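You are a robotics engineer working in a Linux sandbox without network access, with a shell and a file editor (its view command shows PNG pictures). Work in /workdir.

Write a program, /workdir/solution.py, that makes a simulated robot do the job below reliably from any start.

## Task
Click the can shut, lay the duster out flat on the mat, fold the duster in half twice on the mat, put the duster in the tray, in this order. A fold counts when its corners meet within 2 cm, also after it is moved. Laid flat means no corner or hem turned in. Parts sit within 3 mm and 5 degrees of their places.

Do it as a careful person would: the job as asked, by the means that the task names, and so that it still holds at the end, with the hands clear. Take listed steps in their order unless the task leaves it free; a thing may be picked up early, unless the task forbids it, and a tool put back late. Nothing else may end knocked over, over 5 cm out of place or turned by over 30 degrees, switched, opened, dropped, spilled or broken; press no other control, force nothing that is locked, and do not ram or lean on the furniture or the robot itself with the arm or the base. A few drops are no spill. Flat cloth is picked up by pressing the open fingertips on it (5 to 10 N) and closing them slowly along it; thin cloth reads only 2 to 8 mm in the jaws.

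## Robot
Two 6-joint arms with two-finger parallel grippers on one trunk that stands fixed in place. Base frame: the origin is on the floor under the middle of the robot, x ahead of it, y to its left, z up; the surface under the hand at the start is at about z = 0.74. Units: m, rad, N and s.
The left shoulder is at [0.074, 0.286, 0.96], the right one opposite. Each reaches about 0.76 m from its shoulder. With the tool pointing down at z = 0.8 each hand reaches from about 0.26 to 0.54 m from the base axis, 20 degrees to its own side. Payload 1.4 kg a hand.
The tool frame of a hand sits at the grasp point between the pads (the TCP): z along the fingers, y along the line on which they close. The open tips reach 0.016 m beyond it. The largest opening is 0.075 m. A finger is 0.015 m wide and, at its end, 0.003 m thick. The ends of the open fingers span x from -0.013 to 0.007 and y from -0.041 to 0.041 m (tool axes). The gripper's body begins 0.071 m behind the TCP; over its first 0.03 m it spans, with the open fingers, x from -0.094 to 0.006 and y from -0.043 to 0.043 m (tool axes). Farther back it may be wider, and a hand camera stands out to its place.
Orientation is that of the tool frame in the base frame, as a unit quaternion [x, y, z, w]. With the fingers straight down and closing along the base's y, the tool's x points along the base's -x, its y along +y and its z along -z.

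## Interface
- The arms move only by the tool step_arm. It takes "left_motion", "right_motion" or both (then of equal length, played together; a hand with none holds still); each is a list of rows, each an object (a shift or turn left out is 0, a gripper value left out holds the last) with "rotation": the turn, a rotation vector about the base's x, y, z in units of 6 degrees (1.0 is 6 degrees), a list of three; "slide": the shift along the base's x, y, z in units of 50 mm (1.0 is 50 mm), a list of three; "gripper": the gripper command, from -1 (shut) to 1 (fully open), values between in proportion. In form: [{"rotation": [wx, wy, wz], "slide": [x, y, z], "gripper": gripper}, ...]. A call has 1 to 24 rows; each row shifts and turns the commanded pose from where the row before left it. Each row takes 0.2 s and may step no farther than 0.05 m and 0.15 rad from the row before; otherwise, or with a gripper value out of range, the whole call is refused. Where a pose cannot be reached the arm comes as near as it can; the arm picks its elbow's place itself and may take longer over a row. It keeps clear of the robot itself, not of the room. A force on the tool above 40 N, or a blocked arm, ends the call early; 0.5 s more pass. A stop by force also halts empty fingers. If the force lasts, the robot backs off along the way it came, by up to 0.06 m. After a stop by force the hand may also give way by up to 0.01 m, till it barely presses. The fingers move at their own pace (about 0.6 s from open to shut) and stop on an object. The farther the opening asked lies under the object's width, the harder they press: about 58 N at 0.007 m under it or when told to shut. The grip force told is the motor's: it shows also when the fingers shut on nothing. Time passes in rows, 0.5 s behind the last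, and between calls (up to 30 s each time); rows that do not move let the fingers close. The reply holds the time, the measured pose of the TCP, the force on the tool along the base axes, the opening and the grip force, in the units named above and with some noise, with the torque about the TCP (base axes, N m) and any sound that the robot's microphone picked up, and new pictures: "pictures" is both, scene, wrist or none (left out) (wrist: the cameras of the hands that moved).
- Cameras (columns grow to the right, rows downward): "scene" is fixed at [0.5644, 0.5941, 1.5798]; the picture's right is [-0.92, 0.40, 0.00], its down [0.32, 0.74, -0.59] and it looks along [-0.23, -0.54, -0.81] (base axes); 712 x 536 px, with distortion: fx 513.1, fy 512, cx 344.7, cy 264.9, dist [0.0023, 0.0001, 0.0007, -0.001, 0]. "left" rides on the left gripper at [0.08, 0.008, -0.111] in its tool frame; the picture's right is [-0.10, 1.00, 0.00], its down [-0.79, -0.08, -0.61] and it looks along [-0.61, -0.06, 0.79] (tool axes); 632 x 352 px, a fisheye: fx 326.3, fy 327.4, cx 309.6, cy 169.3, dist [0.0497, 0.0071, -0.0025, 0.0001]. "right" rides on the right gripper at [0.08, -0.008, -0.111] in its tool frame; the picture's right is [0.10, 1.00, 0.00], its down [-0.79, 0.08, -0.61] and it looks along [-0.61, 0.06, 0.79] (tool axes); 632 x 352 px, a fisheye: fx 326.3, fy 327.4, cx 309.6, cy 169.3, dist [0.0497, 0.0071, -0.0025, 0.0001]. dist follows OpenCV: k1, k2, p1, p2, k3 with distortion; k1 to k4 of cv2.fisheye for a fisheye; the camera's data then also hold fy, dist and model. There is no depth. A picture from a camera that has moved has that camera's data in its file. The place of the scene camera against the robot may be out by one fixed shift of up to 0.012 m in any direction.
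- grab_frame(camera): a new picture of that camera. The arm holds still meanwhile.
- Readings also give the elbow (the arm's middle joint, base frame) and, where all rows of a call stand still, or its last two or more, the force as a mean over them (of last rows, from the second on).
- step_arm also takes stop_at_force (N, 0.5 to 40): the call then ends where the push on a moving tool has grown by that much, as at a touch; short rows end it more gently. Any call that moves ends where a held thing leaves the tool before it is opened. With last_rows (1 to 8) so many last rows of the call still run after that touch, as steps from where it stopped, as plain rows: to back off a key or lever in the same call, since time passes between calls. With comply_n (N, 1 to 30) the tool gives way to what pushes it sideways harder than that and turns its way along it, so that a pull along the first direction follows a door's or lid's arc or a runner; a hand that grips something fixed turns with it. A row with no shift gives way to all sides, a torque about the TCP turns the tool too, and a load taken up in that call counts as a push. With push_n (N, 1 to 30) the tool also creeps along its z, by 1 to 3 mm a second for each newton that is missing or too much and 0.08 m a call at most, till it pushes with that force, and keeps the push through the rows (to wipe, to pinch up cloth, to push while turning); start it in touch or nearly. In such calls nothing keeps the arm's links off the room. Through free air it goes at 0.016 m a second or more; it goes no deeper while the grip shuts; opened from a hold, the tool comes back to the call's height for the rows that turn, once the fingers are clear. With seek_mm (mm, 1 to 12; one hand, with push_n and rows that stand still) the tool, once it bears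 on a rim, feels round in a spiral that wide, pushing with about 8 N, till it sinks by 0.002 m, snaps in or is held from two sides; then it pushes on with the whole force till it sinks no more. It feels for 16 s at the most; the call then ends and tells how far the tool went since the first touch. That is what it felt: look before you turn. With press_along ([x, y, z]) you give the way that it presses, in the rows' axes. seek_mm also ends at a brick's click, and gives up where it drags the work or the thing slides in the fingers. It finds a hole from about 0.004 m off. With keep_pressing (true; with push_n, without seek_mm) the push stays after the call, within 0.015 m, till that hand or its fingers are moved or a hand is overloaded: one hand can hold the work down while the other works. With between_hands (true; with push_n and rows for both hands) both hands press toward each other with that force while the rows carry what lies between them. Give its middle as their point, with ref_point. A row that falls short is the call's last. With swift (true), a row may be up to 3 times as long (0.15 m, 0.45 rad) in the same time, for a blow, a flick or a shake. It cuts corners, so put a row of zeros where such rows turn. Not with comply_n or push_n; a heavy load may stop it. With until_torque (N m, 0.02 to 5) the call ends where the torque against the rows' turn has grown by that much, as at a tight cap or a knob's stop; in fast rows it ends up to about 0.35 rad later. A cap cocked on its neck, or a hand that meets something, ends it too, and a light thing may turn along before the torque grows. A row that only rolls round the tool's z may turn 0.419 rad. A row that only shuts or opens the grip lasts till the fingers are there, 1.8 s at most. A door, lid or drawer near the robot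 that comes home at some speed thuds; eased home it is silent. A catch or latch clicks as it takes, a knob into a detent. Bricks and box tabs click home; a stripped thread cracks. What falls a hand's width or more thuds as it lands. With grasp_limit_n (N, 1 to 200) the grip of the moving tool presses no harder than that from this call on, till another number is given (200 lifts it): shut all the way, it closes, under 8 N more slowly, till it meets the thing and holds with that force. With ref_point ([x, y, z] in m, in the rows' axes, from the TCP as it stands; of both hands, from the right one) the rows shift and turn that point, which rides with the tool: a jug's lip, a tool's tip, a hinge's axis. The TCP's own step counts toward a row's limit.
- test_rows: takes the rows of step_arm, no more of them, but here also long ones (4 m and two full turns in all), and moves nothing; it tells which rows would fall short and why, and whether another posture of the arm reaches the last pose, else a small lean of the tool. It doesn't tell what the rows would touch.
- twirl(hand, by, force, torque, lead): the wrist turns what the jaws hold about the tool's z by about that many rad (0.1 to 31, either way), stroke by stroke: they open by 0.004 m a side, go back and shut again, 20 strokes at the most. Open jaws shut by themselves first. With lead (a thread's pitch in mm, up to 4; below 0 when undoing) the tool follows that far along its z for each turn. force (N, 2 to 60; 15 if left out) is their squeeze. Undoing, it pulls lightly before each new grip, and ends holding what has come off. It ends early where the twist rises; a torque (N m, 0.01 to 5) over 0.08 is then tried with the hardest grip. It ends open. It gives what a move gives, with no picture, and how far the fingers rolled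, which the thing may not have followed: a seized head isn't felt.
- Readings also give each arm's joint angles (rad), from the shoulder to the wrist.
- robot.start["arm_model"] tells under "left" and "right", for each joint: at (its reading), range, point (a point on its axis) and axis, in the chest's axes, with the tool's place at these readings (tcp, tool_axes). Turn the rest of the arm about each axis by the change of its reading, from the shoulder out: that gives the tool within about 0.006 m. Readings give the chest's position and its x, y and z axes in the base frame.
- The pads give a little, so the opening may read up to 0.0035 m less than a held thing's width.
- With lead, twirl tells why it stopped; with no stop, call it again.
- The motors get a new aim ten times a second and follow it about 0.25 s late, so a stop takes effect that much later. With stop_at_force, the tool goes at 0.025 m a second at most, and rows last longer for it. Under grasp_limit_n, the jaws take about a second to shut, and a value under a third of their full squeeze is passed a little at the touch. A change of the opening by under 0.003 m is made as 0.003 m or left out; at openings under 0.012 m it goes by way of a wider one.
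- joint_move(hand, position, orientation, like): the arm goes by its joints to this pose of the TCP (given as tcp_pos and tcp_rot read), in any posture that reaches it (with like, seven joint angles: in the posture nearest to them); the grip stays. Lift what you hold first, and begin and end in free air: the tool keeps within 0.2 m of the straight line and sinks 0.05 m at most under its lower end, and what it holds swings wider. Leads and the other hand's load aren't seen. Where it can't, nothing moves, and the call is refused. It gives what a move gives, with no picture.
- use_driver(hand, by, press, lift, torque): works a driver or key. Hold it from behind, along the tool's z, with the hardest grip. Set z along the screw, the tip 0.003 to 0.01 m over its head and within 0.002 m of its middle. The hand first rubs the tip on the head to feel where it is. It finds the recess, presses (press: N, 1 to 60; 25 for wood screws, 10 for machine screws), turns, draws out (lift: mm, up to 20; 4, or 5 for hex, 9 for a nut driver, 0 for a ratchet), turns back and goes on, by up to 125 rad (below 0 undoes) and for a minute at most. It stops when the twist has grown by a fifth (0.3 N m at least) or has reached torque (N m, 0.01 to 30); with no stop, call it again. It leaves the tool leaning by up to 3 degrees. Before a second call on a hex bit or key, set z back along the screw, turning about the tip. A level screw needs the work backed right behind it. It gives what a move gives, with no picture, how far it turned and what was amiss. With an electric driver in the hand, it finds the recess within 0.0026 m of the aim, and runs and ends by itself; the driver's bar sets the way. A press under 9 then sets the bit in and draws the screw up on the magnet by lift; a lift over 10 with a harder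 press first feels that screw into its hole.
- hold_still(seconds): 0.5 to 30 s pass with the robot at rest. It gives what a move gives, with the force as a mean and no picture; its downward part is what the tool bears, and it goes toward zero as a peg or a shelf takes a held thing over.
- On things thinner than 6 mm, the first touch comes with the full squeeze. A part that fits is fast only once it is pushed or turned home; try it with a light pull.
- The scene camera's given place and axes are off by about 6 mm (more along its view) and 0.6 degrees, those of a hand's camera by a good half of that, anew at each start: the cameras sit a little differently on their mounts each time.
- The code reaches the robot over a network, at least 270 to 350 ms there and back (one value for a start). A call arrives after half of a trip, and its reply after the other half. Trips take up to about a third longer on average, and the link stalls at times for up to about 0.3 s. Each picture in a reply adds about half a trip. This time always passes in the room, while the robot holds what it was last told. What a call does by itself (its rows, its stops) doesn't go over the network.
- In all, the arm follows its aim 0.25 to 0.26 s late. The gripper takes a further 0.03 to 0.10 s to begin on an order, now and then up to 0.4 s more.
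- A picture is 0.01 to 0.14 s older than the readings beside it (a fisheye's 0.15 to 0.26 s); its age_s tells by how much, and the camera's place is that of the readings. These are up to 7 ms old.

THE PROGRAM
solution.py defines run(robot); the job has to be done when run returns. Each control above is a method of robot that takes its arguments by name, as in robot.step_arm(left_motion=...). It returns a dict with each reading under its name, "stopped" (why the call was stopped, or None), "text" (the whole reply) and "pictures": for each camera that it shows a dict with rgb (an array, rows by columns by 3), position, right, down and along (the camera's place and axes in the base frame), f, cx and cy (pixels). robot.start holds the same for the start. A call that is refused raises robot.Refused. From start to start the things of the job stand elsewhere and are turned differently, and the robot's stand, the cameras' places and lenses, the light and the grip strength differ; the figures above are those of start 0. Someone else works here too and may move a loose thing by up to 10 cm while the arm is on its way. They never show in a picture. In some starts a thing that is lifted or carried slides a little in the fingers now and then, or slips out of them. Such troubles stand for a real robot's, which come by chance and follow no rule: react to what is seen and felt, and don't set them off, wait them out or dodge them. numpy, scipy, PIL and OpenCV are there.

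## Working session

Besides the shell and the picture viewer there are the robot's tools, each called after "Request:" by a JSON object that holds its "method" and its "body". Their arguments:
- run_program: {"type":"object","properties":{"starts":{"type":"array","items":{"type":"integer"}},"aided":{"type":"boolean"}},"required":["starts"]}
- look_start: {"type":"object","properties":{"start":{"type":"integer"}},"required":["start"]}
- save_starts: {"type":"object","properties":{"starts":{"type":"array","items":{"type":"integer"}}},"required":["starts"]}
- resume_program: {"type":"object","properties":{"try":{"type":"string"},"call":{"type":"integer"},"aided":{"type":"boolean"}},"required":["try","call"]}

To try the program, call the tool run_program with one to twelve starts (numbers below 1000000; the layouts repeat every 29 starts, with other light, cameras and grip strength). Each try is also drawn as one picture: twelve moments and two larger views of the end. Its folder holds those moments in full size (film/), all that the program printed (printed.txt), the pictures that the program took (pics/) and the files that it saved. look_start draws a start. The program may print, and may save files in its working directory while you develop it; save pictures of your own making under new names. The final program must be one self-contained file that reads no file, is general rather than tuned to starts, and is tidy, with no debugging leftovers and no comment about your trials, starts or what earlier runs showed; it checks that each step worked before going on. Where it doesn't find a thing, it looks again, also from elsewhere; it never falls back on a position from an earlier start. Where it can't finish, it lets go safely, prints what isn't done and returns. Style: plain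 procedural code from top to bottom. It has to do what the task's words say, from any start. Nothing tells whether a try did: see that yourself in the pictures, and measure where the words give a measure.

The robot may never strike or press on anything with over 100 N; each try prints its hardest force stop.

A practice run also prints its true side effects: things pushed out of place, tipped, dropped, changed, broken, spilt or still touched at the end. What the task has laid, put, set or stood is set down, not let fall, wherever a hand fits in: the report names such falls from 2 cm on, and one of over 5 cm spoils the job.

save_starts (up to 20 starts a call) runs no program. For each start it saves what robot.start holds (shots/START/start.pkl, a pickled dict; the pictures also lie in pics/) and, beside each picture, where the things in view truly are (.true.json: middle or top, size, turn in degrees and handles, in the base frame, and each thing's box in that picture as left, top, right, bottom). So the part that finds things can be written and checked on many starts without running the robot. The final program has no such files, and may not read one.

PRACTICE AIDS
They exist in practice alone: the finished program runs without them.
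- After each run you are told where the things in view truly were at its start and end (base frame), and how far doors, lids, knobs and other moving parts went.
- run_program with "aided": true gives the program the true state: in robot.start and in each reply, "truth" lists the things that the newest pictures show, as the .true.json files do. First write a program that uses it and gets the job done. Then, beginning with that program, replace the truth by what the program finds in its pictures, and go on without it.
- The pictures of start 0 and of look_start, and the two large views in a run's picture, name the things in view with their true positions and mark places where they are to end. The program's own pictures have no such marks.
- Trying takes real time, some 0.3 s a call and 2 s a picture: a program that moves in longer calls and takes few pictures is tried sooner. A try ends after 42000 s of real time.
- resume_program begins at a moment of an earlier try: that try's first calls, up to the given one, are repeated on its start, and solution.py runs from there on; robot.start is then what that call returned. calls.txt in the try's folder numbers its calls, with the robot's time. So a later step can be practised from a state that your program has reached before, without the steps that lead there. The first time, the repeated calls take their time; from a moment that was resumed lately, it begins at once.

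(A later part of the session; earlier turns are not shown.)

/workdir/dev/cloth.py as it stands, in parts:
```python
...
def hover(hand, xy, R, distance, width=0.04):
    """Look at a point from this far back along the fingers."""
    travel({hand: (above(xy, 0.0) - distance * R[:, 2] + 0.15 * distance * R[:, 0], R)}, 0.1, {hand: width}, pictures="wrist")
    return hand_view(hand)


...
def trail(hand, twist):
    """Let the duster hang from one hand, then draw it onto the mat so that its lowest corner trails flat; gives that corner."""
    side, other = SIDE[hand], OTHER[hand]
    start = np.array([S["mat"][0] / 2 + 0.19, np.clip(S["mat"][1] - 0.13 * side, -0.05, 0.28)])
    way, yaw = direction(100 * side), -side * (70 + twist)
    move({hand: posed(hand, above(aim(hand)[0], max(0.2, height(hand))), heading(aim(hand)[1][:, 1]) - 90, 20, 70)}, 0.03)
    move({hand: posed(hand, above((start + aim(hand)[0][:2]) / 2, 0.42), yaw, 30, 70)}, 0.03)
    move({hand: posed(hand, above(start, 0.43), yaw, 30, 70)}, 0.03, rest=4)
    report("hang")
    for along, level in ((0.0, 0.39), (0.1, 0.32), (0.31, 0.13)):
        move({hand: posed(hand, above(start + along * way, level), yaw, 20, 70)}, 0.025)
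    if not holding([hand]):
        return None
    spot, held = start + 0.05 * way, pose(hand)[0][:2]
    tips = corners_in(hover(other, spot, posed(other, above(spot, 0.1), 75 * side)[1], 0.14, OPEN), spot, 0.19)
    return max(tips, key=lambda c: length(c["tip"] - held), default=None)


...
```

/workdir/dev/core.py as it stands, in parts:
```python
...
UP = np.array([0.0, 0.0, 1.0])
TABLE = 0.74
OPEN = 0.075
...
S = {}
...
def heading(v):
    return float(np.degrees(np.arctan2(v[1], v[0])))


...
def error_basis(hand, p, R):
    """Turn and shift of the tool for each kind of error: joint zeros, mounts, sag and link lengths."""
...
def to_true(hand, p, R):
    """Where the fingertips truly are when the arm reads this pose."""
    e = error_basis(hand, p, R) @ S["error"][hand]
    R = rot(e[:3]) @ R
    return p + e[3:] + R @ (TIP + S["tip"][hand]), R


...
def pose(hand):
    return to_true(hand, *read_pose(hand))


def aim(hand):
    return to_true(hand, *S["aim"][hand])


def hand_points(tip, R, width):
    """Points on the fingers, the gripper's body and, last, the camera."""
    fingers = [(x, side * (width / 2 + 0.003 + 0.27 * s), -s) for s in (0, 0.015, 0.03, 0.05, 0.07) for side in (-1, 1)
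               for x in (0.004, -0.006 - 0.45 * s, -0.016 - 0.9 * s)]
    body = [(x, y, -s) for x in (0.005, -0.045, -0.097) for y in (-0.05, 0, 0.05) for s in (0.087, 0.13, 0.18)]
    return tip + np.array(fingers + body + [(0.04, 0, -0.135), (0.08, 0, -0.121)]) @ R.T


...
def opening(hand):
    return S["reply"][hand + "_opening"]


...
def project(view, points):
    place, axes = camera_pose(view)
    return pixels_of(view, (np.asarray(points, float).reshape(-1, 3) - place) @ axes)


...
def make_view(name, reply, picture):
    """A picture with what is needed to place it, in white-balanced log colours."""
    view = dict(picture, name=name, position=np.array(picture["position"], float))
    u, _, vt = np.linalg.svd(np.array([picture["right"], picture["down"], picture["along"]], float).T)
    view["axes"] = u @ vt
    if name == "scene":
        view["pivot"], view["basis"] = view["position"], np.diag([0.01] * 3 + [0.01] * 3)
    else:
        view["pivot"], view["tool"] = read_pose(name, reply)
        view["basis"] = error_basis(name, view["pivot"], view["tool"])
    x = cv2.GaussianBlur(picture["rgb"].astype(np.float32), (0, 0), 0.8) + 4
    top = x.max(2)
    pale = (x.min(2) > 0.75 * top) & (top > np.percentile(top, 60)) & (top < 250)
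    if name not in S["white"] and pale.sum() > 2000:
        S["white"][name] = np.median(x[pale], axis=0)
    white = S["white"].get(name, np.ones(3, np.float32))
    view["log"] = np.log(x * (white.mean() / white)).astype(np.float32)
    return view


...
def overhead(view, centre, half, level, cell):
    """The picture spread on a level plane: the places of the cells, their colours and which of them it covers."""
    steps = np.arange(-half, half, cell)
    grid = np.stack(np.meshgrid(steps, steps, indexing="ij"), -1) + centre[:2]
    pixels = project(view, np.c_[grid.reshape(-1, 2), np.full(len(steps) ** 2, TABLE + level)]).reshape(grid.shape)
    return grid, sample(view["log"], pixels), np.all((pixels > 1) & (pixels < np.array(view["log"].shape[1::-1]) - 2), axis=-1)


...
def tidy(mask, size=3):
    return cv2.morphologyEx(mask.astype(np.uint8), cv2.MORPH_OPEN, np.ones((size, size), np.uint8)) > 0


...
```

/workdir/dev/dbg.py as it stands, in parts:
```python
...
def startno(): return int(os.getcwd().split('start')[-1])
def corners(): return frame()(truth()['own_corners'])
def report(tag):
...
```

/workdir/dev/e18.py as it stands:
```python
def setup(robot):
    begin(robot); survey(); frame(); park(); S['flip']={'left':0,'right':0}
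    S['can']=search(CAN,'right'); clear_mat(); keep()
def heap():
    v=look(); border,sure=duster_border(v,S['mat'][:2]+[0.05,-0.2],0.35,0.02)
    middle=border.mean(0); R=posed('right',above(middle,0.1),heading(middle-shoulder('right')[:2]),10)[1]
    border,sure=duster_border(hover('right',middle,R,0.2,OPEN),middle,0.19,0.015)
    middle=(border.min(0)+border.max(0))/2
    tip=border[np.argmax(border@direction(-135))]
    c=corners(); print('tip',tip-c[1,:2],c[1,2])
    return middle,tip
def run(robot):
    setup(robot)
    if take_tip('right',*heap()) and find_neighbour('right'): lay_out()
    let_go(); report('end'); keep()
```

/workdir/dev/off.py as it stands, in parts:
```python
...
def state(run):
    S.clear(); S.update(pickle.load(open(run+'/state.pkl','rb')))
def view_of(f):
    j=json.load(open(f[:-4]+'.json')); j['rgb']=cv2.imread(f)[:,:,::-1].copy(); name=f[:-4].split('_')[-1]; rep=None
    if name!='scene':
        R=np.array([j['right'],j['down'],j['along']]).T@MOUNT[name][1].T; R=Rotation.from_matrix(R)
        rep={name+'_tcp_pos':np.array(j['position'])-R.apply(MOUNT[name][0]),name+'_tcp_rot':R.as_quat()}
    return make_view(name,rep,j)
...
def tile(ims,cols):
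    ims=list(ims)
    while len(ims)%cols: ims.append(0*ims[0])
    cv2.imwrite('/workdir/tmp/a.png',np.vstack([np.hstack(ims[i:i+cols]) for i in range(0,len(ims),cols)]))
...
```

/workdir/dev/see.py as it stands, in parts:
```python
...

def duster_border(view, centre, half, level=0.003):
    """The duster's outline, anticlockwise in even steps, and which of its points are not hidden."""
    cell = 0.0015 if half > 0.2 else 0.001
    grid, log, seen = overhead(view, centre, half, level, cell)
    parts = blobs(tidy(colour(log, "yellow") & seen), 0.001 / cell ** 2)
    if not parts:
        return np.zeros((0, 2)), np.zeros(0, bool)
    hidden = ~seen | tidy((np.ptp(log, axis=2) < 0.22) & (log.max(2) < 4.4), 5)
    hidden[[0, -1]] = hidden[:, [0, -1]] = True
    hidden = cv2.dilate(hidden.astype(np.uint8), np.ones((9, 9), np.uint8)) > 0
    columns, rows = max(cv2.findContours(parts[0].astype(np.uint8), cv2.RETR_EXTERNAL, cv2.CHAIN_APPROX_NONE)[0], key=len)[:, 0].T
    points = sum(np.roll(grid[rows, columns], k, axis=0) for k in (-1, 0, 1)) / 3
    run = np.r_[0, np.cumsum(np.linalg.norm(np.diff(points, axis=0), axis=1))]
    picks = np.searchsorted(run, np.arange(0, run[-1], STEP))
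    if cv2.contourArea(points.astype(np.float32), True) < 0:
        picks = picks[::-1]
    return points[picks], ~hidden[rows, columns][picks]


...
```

View /workdir/tmp/a.png

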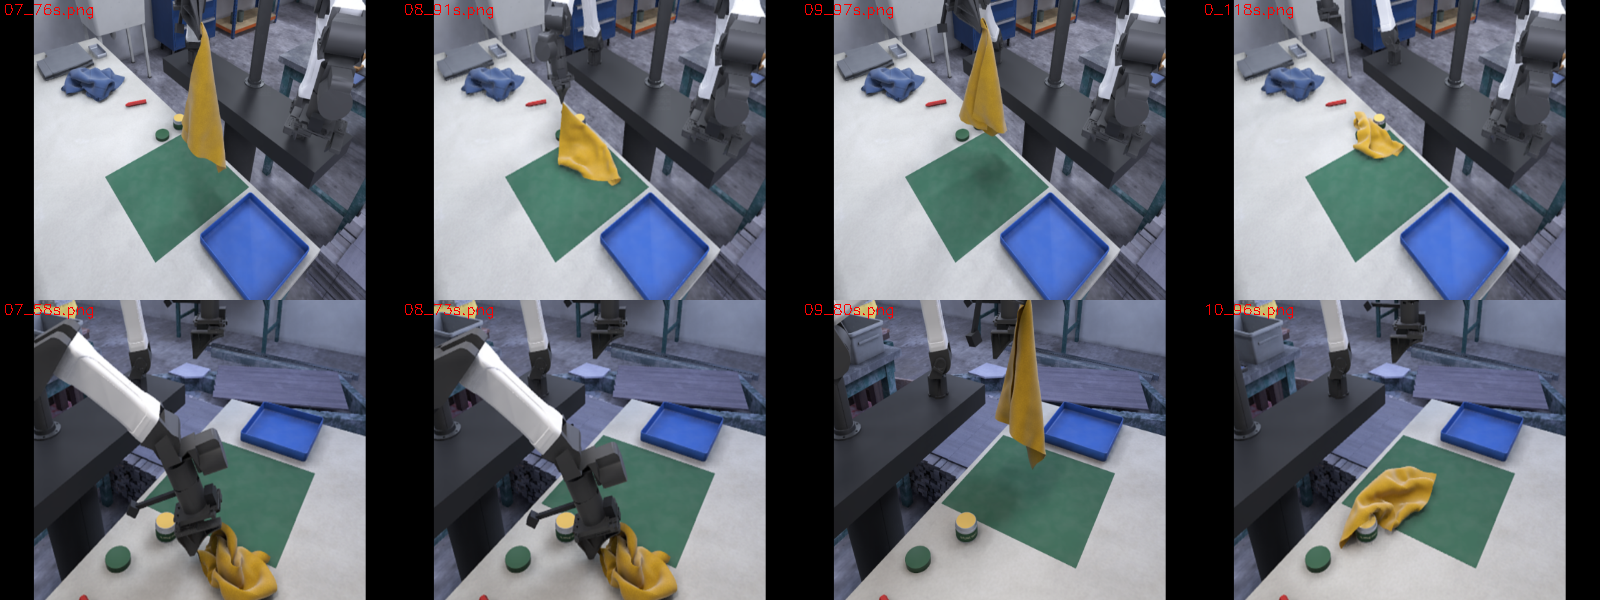

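```bash
cd /workdir/dev; cat >> dbg.py <<'E'
import sys
_play=play
def play(paths,widths=None,**o):
    ok=_play(paths,widths,**o); r=S['reply']; f=sys._getframe(1); names=[]
    while f and len(names)<3:
        if f.f_code.co_name not in ('move','shift','grip','<genexpr>'): names.append(f.f_code.co_name)
        f=f.f_back
    with open('log.txt','a') as out:
        print('%.0f'%r['time'],'<'.join(names[:2]),*['%s %s d%s y%.0f p%.0f f%s o%.1f'%(h[0],np.round((pose(h)[0]-TABLE*UP)*1000).astype(int),np.round((aim(h)[0]-pose(h)[0])*1000).astype(int),heading(pose(h)[1][:,1])-90,np.degrees(np.arcsin(-pose(h)[1][2,0])),np.round(r[h+'_wrist_force']).astype(int),opening(h)*1000) for h in paths],'STOP '+r['stopped'][:110] if r['stopped'] else '',r.get('heard') or '',file=out)
    return ok
E
python3 - <<'E'
s=open('core.py').read()
s=s.replace('''        view["basis"] = error_basis(name, view["pivot"], view["tool"])
''','''        view["basis"], view["opening"] = error_basis(name, view["pivot"], view["tool"]), reply[name + "_opening"]
''')
open('core.py','w').write(s)
s=open('off.py').read()
s=s.replace("def view_of(f):","def view_of(f,w=0.04):").replace("rep={name+","rep={name+'_opening':w,name+")
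open('off.py','w').write(s)
s=open('see.py').read()
s=s.replace('''def duster_border(''','''def covered(view):
    """The pixels that the robot itself fills."""
    log = view["log"]
    if view["name"] == "scene":
        return tidy((np.ptp(log, axis=2) < 0.22) & (log.max(2) < 4.3), 5).astype(np.uint8)
    mask = np.zeros(log.shape[:2], np.uint8)
    points = project(view, hand_points(*to_true(view["name"], view["pivot"], view["tool"]), view["opening"]))
    fingers = points[:30].reshape(5, 2, 3, 2)
    for part in (fingers[:, 0], fingers[:, 1], fingers[4]):
        cv2.fillConvexPoly(mask, cv2.convexHull(part.reshape(-1, 2).astype(np.int32)), 1)
    return cv2.dilate(mask, np.ones((9, 9), np.uint8))


def duster_border(''')
s=s.replace('''    hidden = ~seen | tidy((np.ptp(log, axis=2) < 0.22) & (log.max(2) < 4.4), 5)
''','''    hidden = ~seen | (overhead(dict(view, log=covered(view)), centre, half, level, cell)[1] > 0)
''').replace("np.ones((9, 9), np.uint8)) > 0\n    columns","np.ones((5, 5), np.uint8)) > 0\n    columns")
s=s.replace("    run = np.r_","    walked = np.r_").replace("searchsorted(run, np.arange(0, run[-1]","searchsorted(walked, np.arange(0, walked[-1]")
open('see.py','w').write(s)
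s=open('cloth.py').read()
s=s.replace("0.15 * distance * R[:, 0]","0.5 * max(0, distance - 0.06) * R[:, 0]")
s=s.replace("75 * side)[1], 0.14, OPEN)","80 * side)[1], 0.17, OPEN)").replace("spot, held = start + 0.05 * way","spot, held = start + 0.01 * way")
open('cloth.py','w').write(s)
s=open('dbg.py').read()
s=s.replace("def corners():","def true_corners():")
open('dbg.py','w').write(s)
E
sed -i 's/c=corners()/c=true_corners()/' e18.py
python3 - <<'E'
exec(open('/workdir/dev/off.py').read())
ims=[]
for n,k,w in ((0,'030_right',0.04),(19,'056_left',0.075),(14,'051_left',0.075)):
    r=f'../runs/025_start{n}'; state(r); v=view_of(r+'/pics/'+k+'.png',w); im=v['rgb'][:,:,::-1].copy()
    cv2.drawContours(im,cv2.findContours(covered(v),cv2.RETR_LIST,cv2.CHAIN_APPROX_NONE)[0],-1,(0,0,255)); ims.append(cv2.resize(im,(474,264)))
tile(ims,3)
E
./mk.sh core.py things.py can.py tray.py see.py cloth.py dbg.py e18.py
```

```text
dups ['play']
```

View /workdir/tmp/a.png

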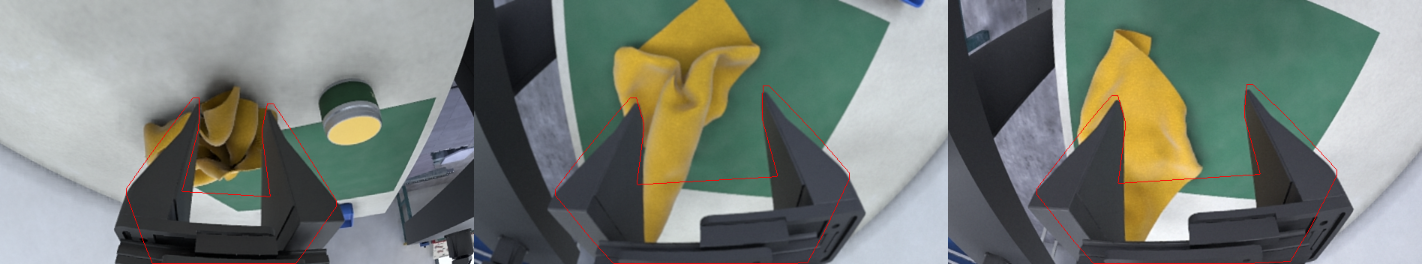

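Request:
{"method": "run_program", "body": {"starts": [0,5,14,19,11,28], "aided": true}}

```text
start 0: the program ran to its end; ended at 87 s after 41 calls; force stops 0; side effects: none; picture: runs/026_start0/film.png
truly, at the start (base frame, m): wax can middle [0.321, -0.156, 0.759], turned -100.0 degrees; wax can lid middle [0.328, -0.326, 0.746], turned 99.0 degrees; duster middle [0.478, -0.141, 0.76], its own corners [[0.409, -0.117, 0.741], [0.409, -0.22, 0.752], [0.515, -0.112, 0.741], [0.473, -0.033, 0.742]], 24% lying open; mat top [0.41, 0.055, 0.74], turned -90.0 degrees; tray top [0.426, 0.296, 0.744], turned -91.0 degrees; crayon middle [0.321, -0.411, 0.748], turned -20.0 degrees; tray middle [0.426, 0.296, 0.755], turned -91.0 degrees
truly, at the end (base frame, m): wax can middle [0.321, -0.156, 0.759], turned -100.0 degrees; wax can lid middle [0.328, -0.326, 0.746], turned 99.0 degrees; duster middle [0.359, 0.04, 0.753], its own corners [[0.344, -0.007, 0.741], [0.341, -0.127, 0.744], [0.339, 0.008, 0.743], [0.398, 0.224, 0.741]], 46% lying open; mat top [0.41, 0.055, 0.74], turned -90.0 degrees; tray top [0.428, 0.373, 0.744], turned -90.0 degrees; crayon middle [0.321, -0.411, 0.748], turned -20.0 degrees; tray middle [0.428, 0.373, 0.755], turned -90.0 degrees; blue shorts middle [0.425, -0.675, 0.766], its own corners (two of the hem, then the upper outer ends) [[0.453, -0.598, 0.741], [0.461, -0.775, 0.741], [0.42, -0.664, 0.761], [0.45, -0.655, 0.768]], the middle of its top edge [0.465, -0.604, 0.765], 21% lying open
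tip [0.001 0.002] 0.752
 crept 0 0.0004
hang open 0.17 top 1.192 [28, 25, 15, 14, 5, 39]
 tail None
end open 0.46 top 0.792 [12, 14, 22, 24, 2, 36]

start 5: the program ran to its end; ended at 168 s after 79 calls; force stops 0; side effects: none; picture: runs/026_start5/film.png
truly, at the start (base frame, m): wax can middle [0.385, -0.018, 0.759], turned 49.0 degrees; wax can lid middle [0.328, -0.136, 0.746], turned 102.0 degrees; duster middle [0.566, -0.032, 0.761], its own corners [[0.52, 0.029, 0.741], [0.477, -0.042, 0.762], [0.624, -0.02, 0.742], [0.635, 0.037, 0.754]], 22% lying open; mat top [0.46, 0.205, 0.74], turned -90.0 degrees; tray top [0.529, 0.399, 0.744], turned -69.0 degrees; crayon middle [0.371, -0.261, 0.748], turned -20.0 degrees; tray middle [0.529, 0.399, 0.755], turned -69.0 degrees
truly, at the end (base frame, m): wax can middle [0.385, -0.018, 0.759], turned 49.0 degrees; wax can lid middle [0.328, -0.136, 0.746], turned 102.0 degrees; duster middle [0.434, 0.184, 0.742], its own corners [[0.294, 0.341, 0.747], [0.283, 0.057, 0.742], [0.571, 0.026, 0.741], [0.589, 0.318, 0.742]], 97% lying open; mat top [0.46, 0.205, 0.74], turned -90.0 degrees; tray top [0.503, 0.522, 0.744], turned -90.0 degrees; blue shorts middle [0.475, -0.525, 0.766], its own corners (two of the hem, then the upper outer ends) [[0.503, -0.448, 0.741], [0.511, -0.625, 0.741], [0.47, -0.514, 0.761], [0.5, -0.505, 0.768]], the middle of its top edge [0.515, -0.454, 0.765], 21% lying open; crayon middle [0.371, -0.261, 0.748], turned -20.0 degrees; tray middle [0.503, 0.522, 0.755], turned -90.0 degrees; dish middle [0.324, -0.855, 0.751], turned -90.0 degrees
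tip [ 0.022 -0.023] 0.762
 crept 0 0.0011
hang open 0.17 top 1.218 [23, 23, 14, 16, 5, 36]
 tail (array([0.482, 0.166]), 96, (0.12, 0.08), 0.29)
 pinch left yaw -121 lean -0 z -2.0 o 2.2
hang2 open 0.15 top 1.040 [28, 25, 16, 15, 3, 37]
 next [(array([0.434, 0.191]), (0.12, 0.04), 0.259)]
wedge open 0.42 top 0.826 [26, 23, 20, 20, 4, 35]
 pinch left yaw -12 lean -0 z -0.6 o 1.9
hang3 open 0.09 top 1.116 [29, 23, 29, 23, 36, 38]
end open 0.97 top 0.755 [28, 29, 29, 30, 42, 40]

start 14: the program ran to its end; ended at 166 s after 81 calls; force stops 0; side effects: none; picture: runs/026_start14/film.png
truly, at the start (base frame, m): wax can middle [0.288, -0.114, 0.759], turned -30.0 degrees; wax can lid middle [0.381, -0.11, 0.746], turned -24.0 degrees; duster middle [0.557, -0.148, 0.761], its own corners [[0.466, -0.124, 0.741], [0.483, -0.217, 0.752], [0.633, -0.094, 0.741], [0.585, -0.048, 0.758]], 22% lying open; mat top [0.46, 0.105, 0.74], turned -90.0 degrees; tray top [0.396, 0.301, 0.744], turned -91.0 degrees; crayon middle [0.371, -0.361, 0.748], turned -20.0 degrees; tray middle [0.396, 0.301, 0.755], turned -91.0 degrees
truly, at the end (base frame, m): wax can middle [0.288, -0.115, 0.759], turned -30.0 degrees; wax can lid middle [0.381, -0.11, 0.746], turned -24.0 degrees; duster middle [0.441, 0.089, 0.744], its own corners [[0.303, 0.24, 0.749], [0.294, -0.045, 0.746], [0.522, -0.057, 0.744], [0.59, 0.224, 0.741]], 89% lying open; mat top [0.46, 0.105, 0.74], turned -90.0 degrees; tray top [0.407, 0.423, 0.744], turned -89.0 degrees; crayon middle [0.371, -0.361, 0.748], turned -20.0 degrees; tray middle [0.407, 0.423, 0.755], turned -89.0 degrees; blue shorts middle [0.475, -0.625, 0.766], its own corners (two of the hem, then the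 upper outer ends) [[0.503, -0.548, 0.741], [0.511, -0.725, 0.741], [0.47, -0.614, 0.761], [0.5, -0.605, 0.768]], the middle of its top edge [0.515, -0.554, 0.765], 21% lying open
tip [-0.     0.005] 0.752
 crept 2 0.0014
hang open 0.15 top 1.215 [25, 22, 14, 12, 4, 36]
 tail (array([0.415, 0.202]), 82, (0.16, 0.08), 0.333)
 pinch left yaw -107 lean -0 z -1.5 o 2.3
hang2 open 0.19 top 1.045 [29, 24, 19, 24, 8, 38]
 next [(array([0.381, 0.086]), (0.16, 0.06), 0.257)]
wedge open 0.57 top 0.829 [26, 22, 19, 27, 10, 36]
 pinch left yaw -1 lean -0 z -1.0 o 2.2
hang3 open 0.11 top 1.123 [28, 22, 29, 23, 36, 37]
end open 0.89 top 0.773 [29, 23, 29, 29, 37, 40]

start 19: the program ran to its end; ended at 263 s after 119 calls; force stops 0; side effects: none; picture: runs/026_start19/film.png
truly, at the start (base frame, m): wax can middle [0.321, -0.241, 0.759], turned -106.0 degrees; wax can lid middle [0.329, -0.331, 0.746], turned -148.0 degrees; duster middle [0.474, -0.296, 0.761], its own corners [[0.412, -0.23, 0.741], [0.376, -0.315, 0.75], [0.533, -0.272, 0.742], [0.533, -0.213, 0.755]], 24% lying open; mat top [0.41, 0.005, 0.74], turned -90.0 degrees; tray top [0.494, 0.267, 0.744], turned -84.0 degrees; crayon middle [0.321, -0.461, 0.748], turned -20.0 degrees; tray middle [0.494, 0.267, 0.755], turned -84.0 degrees
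truly, at the end (base frame, m): wax can middle [0.321, -0.241, 0.759], turned -106.0 degrees; wax can lid middle [0.328, -0.33, 0.746], turned -147.0 degrees; duster middle [0.396, 0.005, 0.742], its own corners [[0.267, 0.159, 0.746], [0.235, -0.127, 0.741], [0.513, -0.152, 0.741], [0.549, 0.138, 0.752]], 95% lying open; mat top [0.41, 0.005, 0.74], turned -90.0 degrees; tray top [0.5, 0.321, 0.744], turned -90.0 degrees; crayon middle [0.321, -0.461, 0.748], turned -20.0 degrees; tray middle [0.5, 0.321, 0.755], turned -90.0 degrees; blue shorts middle [0.425, -0.725, 0.766], its own corners (two of the hem, then the upper outer ends) [[0.453, -0.648, 0.741], [0.461, -0.825, 0.741], [0.42, -0.714, 0.761], [0.45, -0.705, 0.768]], the middle of its top edge [0.465, -0.654, 0.765], 21% lying open
tip [ 0.002 -0.   ] 0.75
 crept 3 0.0016
hang open 0.15 top 1.201 [23, 22, 14, 15, 3, 35]
 tail (array([0.358, 0.118]), 111, (0.08, 0.08), 0.286)
hang open 0.18 top 1.206 [24, 21, 16, 12, 4, 34]
 tail (array([0.335, 0.124]), 110, (0.06, 0.06), 0.298)
hang open 0.18 top 1.199 [25, 21, 15, 11, 4, 35]
 tail (array([0.399, 0.112]), 108, (0.04, 0.04), 0.297)
hang open 0.18 top 1.198 [25, 21, 16, 11, 4, 35]
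 tail (array([0.408, 0.119]), 92, (0.06, 0.08), 0.302)
 pinch left yaw -109 lean -0 z -1.3 o 1.6
hang2 open 0.14 top 1.039 [26, 27, 11, 25, 19, 37]
 next [(array([ 0.289, -0.04 ]), (0.16, 0.16), 0.247)]
wedge open 0.69 top 0.816 [25, 25, 9, 27, 23, 34]
 pinch left yaw 19 lean -0 z -0.3 o 0.0
 pinch left yaw 19 lean -0 z -0.5 o 1.1
hang3 open 0.10 top 1.112 [28, 23, 27, 22, 35, 36]
end open 0.95 top 0.758 [29, 28, 29, 28, 40, 41]

start 11: the program ran to its end; ended at 114 s after 60 calls; force stops 2, the hardest at 49 N; side effects: none; picture: runs/026_start11/film.png
truly, at the start (base frame, m): wax can middle [0.387, -0.15, 0.759], turned 86.0 degrees; wax can lid middle [0.495, -0.271, 0.746], turned -38.0 degrees; duster middle [0.513, -0.088, 0.757], its own corners [[0.421, -0.098, 0.741], [0.456, -0.155, 0.756], [0.541, -0.003, 0.741], [0.478, -0.008, 0.741]], 22% lying open; mat top [0.46, 0.105, 0.74], turned -90.0 degrees; tray top [0.502, 0.306, 0.744], turned -107.0 degrees; crayon middle [0.371, -0.361, 0.748], turned -20.0 degrees; blue shorts middle [0.475, -0.625, 0.766], its own corners (two of the hem, then the upper outer ends) [[0.503, -0.548, 0.741], [0.511, -0.725, 0.741], [0.47, -0.614, 0.761], [0.5, -0.605, 0.768]], the middle of its top edge [0.515, -0.554, 0.765], 21% lying open; tray middle [0.502, 0.306, 0.755], turned -107.0 degrees
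truly, at the end (base frame, m): wax can middle [0.442, -0.08, 0.759], turned 73.0 degrees; wax can lid middle [0.495, -0.271, 0.746], turned -38.0 degrees; duster middle [0.518, -0.087, 0.757], its own corners [[0.469, -0.082, 0.741], [0.457, -0.152, 0.76], [0.541, -0.003, 0.741], [0.478, -0.008, 0.741]], 21% lying open; mat top [0.46, 0.105, 0.74], turned -90.0 degrees; tray top [0.513, 0.422, 0.744], turned -91.0 degrees; crayon middle [0.371, -0.361, 0.748], turned -20.0 degrees; tray middle [0.513, 0.422, 0.755], turned -91.0 degrees; blue shorts middle [0.475, -0.625, 0.766], its own corners (two of the hem, then the upper outer ends) [[0.503, -0.548, 0.741], [0.511, -0.725, 0.741], [0.47, -0.614, 0.761], [0.5, -0.605, 0.768]], the middle of its top edge [0.515, -0.554, 0.765], 21% lying open
tip [-0.034  0.028] 0.756
end open 0.21 top 0.800 [7, 17, 6, 7, 11, 15]

start 28: the program ran to its end; ended at 85 s after 40 calls; force stops 0; side effects: none; picture: runs/026_start28/film.png
truly, at the start (base frame, m): wax can middle [0.283, -0.196, 0.759], turned -30.0 degrees; wax can lid middle [0.217, -0.286, 0.746], turned 5.0 degrees; duster middle [0.441, -0.258, 0.759], its own corners [[0.388, -0.242, 0.741], [0.371, -0.327, 0.752], [0.492, -0.225, 0.742], [0.449, -0.146, 0.744]], 24% lying open; mat top [0.36, 0.005, 0.74], turned -90.0 degrees; tray top [0.429, 0.245, 0.744], turned -64.0 degrees; crayon middle [0.271, -0.461, 0.748], turned -20.0 degrees; tray middle [0.429, 0.245, 0.755], turned -64.0 degrees
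truly, at the end (base frame, m): wax can middle [0.283, -0.196, 0.759], turned -30.0 degrees; wax can lid middle [0.217, -0.286, 0.746], turned 5.0 degrees; duster middle [0.331, -0.003, 0.75], its own corners [[0.365, -0.031, 0.741], [0.32, -0.187, 0.749], [0.318, 0.012, 0.745], [0.375, 0.185, 0.742]], 53% lying open; mat top [0.36, 0.005, 0.74], turned -90.0 degrees; tray top [0.434, 0.318, 0.744], turned -89.0 degrees; crayon middle [0.271, -0.461, 0.748], turned -20.0 degrees; tray middle [0.434, 0.318, 0.755], turned -89.0 degrees; blue shorts middle [0.375, -0.725, 0.766], its own corners (two of the hem, then the upper outer ends) [[0.403, -0.648, 0.741], [0.411, -0.825, 0.741], [0.37, -0.714, 0.761], [0.4, -0.705, 0.768]], the middle of its top edge [0.415, -0.654, 0.765], 21% lying open
tip [-0.     0.002] 0.752
 crept 0 0.0004
hang open 0.16 top 1.181 [29, 28, 14, 16, 6, 42]
 tail None
end open 0.53 top 0.779 [16, 20, 18, 22, 6, 38]
```

```bash
cd /workdir/runs; for n in 0 28; do echo == $n; grep -A12 'shut<take_tip' 026_start$n/log.txt | cut -c1-170 | head -12; done; echo == 11; tail -42 026_start11/log.txt | cut -c1-170 | head -20; grep -h STOP 026_start{5,14,19}/log.txt | cut -c1-200
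```

```text
== 0
62 shut<take_tip r [ 400 -230    4] d[-5 -2 -8] y50 p21 f[ 0 -1  2] o0.4  
65 trail<find_neighbour r [ 401 -229  194] d[-6 -2  6] y50 p21 f[ 1  1 -1] o0.4  
68 trail<find_neighbour r [399 -28 425] d[-4  4 -5] y69 p51 f[-3 -2 -4] o0.4  
71 trail<find_neighbour r [390 178 425] d[4 6 5] y70 p69 f[-3 -3 -3] o0.0  
73 trail<find_neighbour r [393 180 399] d[ 2  4 -9] y70 p66 f[ 0 -1  0] o0.0  
75 trail<find_neighbour r [378  93 325] d[ 0 -8 -5] y70 p42 f[0 0 1] o0.0  
78 trail<find_neighbour r [ 335 -121  126] d[ 5 -1  4] y70 p19 f[1 0 0] o0.0  
80 let_go<run l [220 409 231] d[-3  0  0] y20 p-0 f[2 0 0] o40.0 r [ 337 -121  126] d[4 0 4] y70 p19 f[ 1  1 -1] o40.0  
82 let_go<run l [217 407 273] d[ 0  2 18] y20 p-0 f[ 0 -1 -2] o40.0 r [ 341 -118  182] d[ 0 -3  8] y70 p20 f[-1  0 -2] o40.0  
87 travel<park l [222 410 222] d[-2  0  8] y20 p1 f[0 0 1] o75.1 r [ 220 -410  229] d[0 0 1] y-19 p0 f[-1  2 -2] o75.1  
== 28
60 shut<take_tip r [ 355 -341    5] d[-3  1 -4] y47 p21 f[-2 -1  1] o0.4  
62 trail<find_neighbour r [ 359 -342  194] d[-7  1  6] y47 p21 f[ 1  0 -1] o0.4  
66 trail<find_neighbour r [ 365 -108  422] d[-5  4 -2] y70 p48 f[-2  0 -3] o0.2  
69 trail<find_neighbour r [365 128 426] d[4 4 4] y71 p61 f[-1 -1  0] o0.2  
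71 trail<find_neighbour r [368 130 388] d[0 2 2] y70 p55 f[-2 -4 -5] o0.2  
72 trail<find_neighbour r [350  38 323] d[ 1 -5 -3] y70 p29 f[-3 -2 -3] o0.2  
76 trail<find_neighbour r [ 312 -176  127] d[3 2 3] y69 p19 f[2 2 0] o0.2  
78 let_go<run l [226 413 232] d[-8 -3 -1] y19 p1 f[1 0 0] o40.3 r [ 313 -174  127] d[1 1 3] y70 p19 f[2 1 1] o40.1  
80 let_go<run l [220 410 275] d[-2  0 16] y20 p0 f[ 0  0 -2] o40.3 r [ 315 -173  183] d[ 0 -1  7] y70 p20 f[-1  1 -2] o40.1  
84 travel<park l [220 411 218] d[ 0 -1 12] y19 p-1 f[2 2 1] o75.1 r [ 220 -408  229] d[ 0 -2  1] y-19 p0 f[-1  0 -2] o75.1  
== 11
38 slide_tray<move_tray l [502 313  12] d[-8  2 -8] y-1 p2 f[-4 -1  0] o3.0  
40 settle<slide_tray l [500 314  11] d[-15   4  -6] y-1 p2 f[ 6 -2  4] o3.0  
41 move_tray<clear_mat l [487 317   6] d[-1  1 -1] y-1 p0 f[-1  0  0] o45.2  
42 move_tray<clear_mat l [486 318  56] d[ 0  0 10] y-1 p-0 f[ 1 -1 -2] o45.2  
46 travel<park l [223 414 227] d[-3 -4  3] y20 p0 f[2 1 2] o74.9 r [ 219 -408  228] d[ 1 -2  2] y-20 p0 f[-2  2 -1] o74.9  
50 travel<hover r [ 395 -130  183] d[ 8  2 -2] y26 p12 f[-3 -2 -1] o74.9  
54 travel<hover r [ 335 -172  112] d[3 1 6] y31 p18 f[ 2  2 -1] o39.9  
56 travel<hover r [ 362 -160   62] d[-2  2 -6] y31 p20 f[-1  0  2] o39.9  
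58 lower<take_tip r [ 364 -158   39] d[  5   4 -15] y31 p19 f[-3 -4 12] o39.9  
60 settle<lower r [ 376 -148   37] d[ -3  -1 -30] y32 p21 f[-6 -6 24] o39.9  
61 settle<lower r [ 375 -148   33] d[ -9  -6 -41] y32 p21 f[-7 -6 32] o39.9  
62 lower<take_tip r [ 378 -147   39] d[0 0 0] y32 p22 f[-2 -2  9] o39.9 STOP stopped in row 4 (right hand): the force on the tool passed its limit at 42 N (the readings a
64 shut<take_tip r [ 380 -148   40] d[-2  1 -1] y32 p23 f[-1  0  2] o0.0  
66 take_tip<run r [ 380 -147   40] d[-2  0 -1] y32 p23 f[-2 -1  2] o39.9  
67 take_tip<run r [ 378 -148   34] d[ -8  -3 -31] y32 p22 f[-9 -8 32] o39.9  
69 shut<take_tip r [ 403 -132   37] d[-33 -19 -34] y31 p28 f[-5 -3 22] o0.0  
71 take_tip<run r [ 414 -137   38] d[-43 -14 -35] y30 p29 f[-3 -5 20] o39.9  
72 take_tip<run r [ 420 -134   41] d[0 0 0] y30 p37 f[-1 -2  2] o39.9 STOP stopped in row 3 (right hand): the force on the tool passed its limit at 49 N (the readings are
74 shut<take_tip r [ 413 -136   37] d[8 2 5] y30 p35 f[-1 -1  1] o0.0  
76 take_tip<run r [ 413 -136   37] d[7 3 4] y30 p35 f[ 0 -1  2] o39.9  
```

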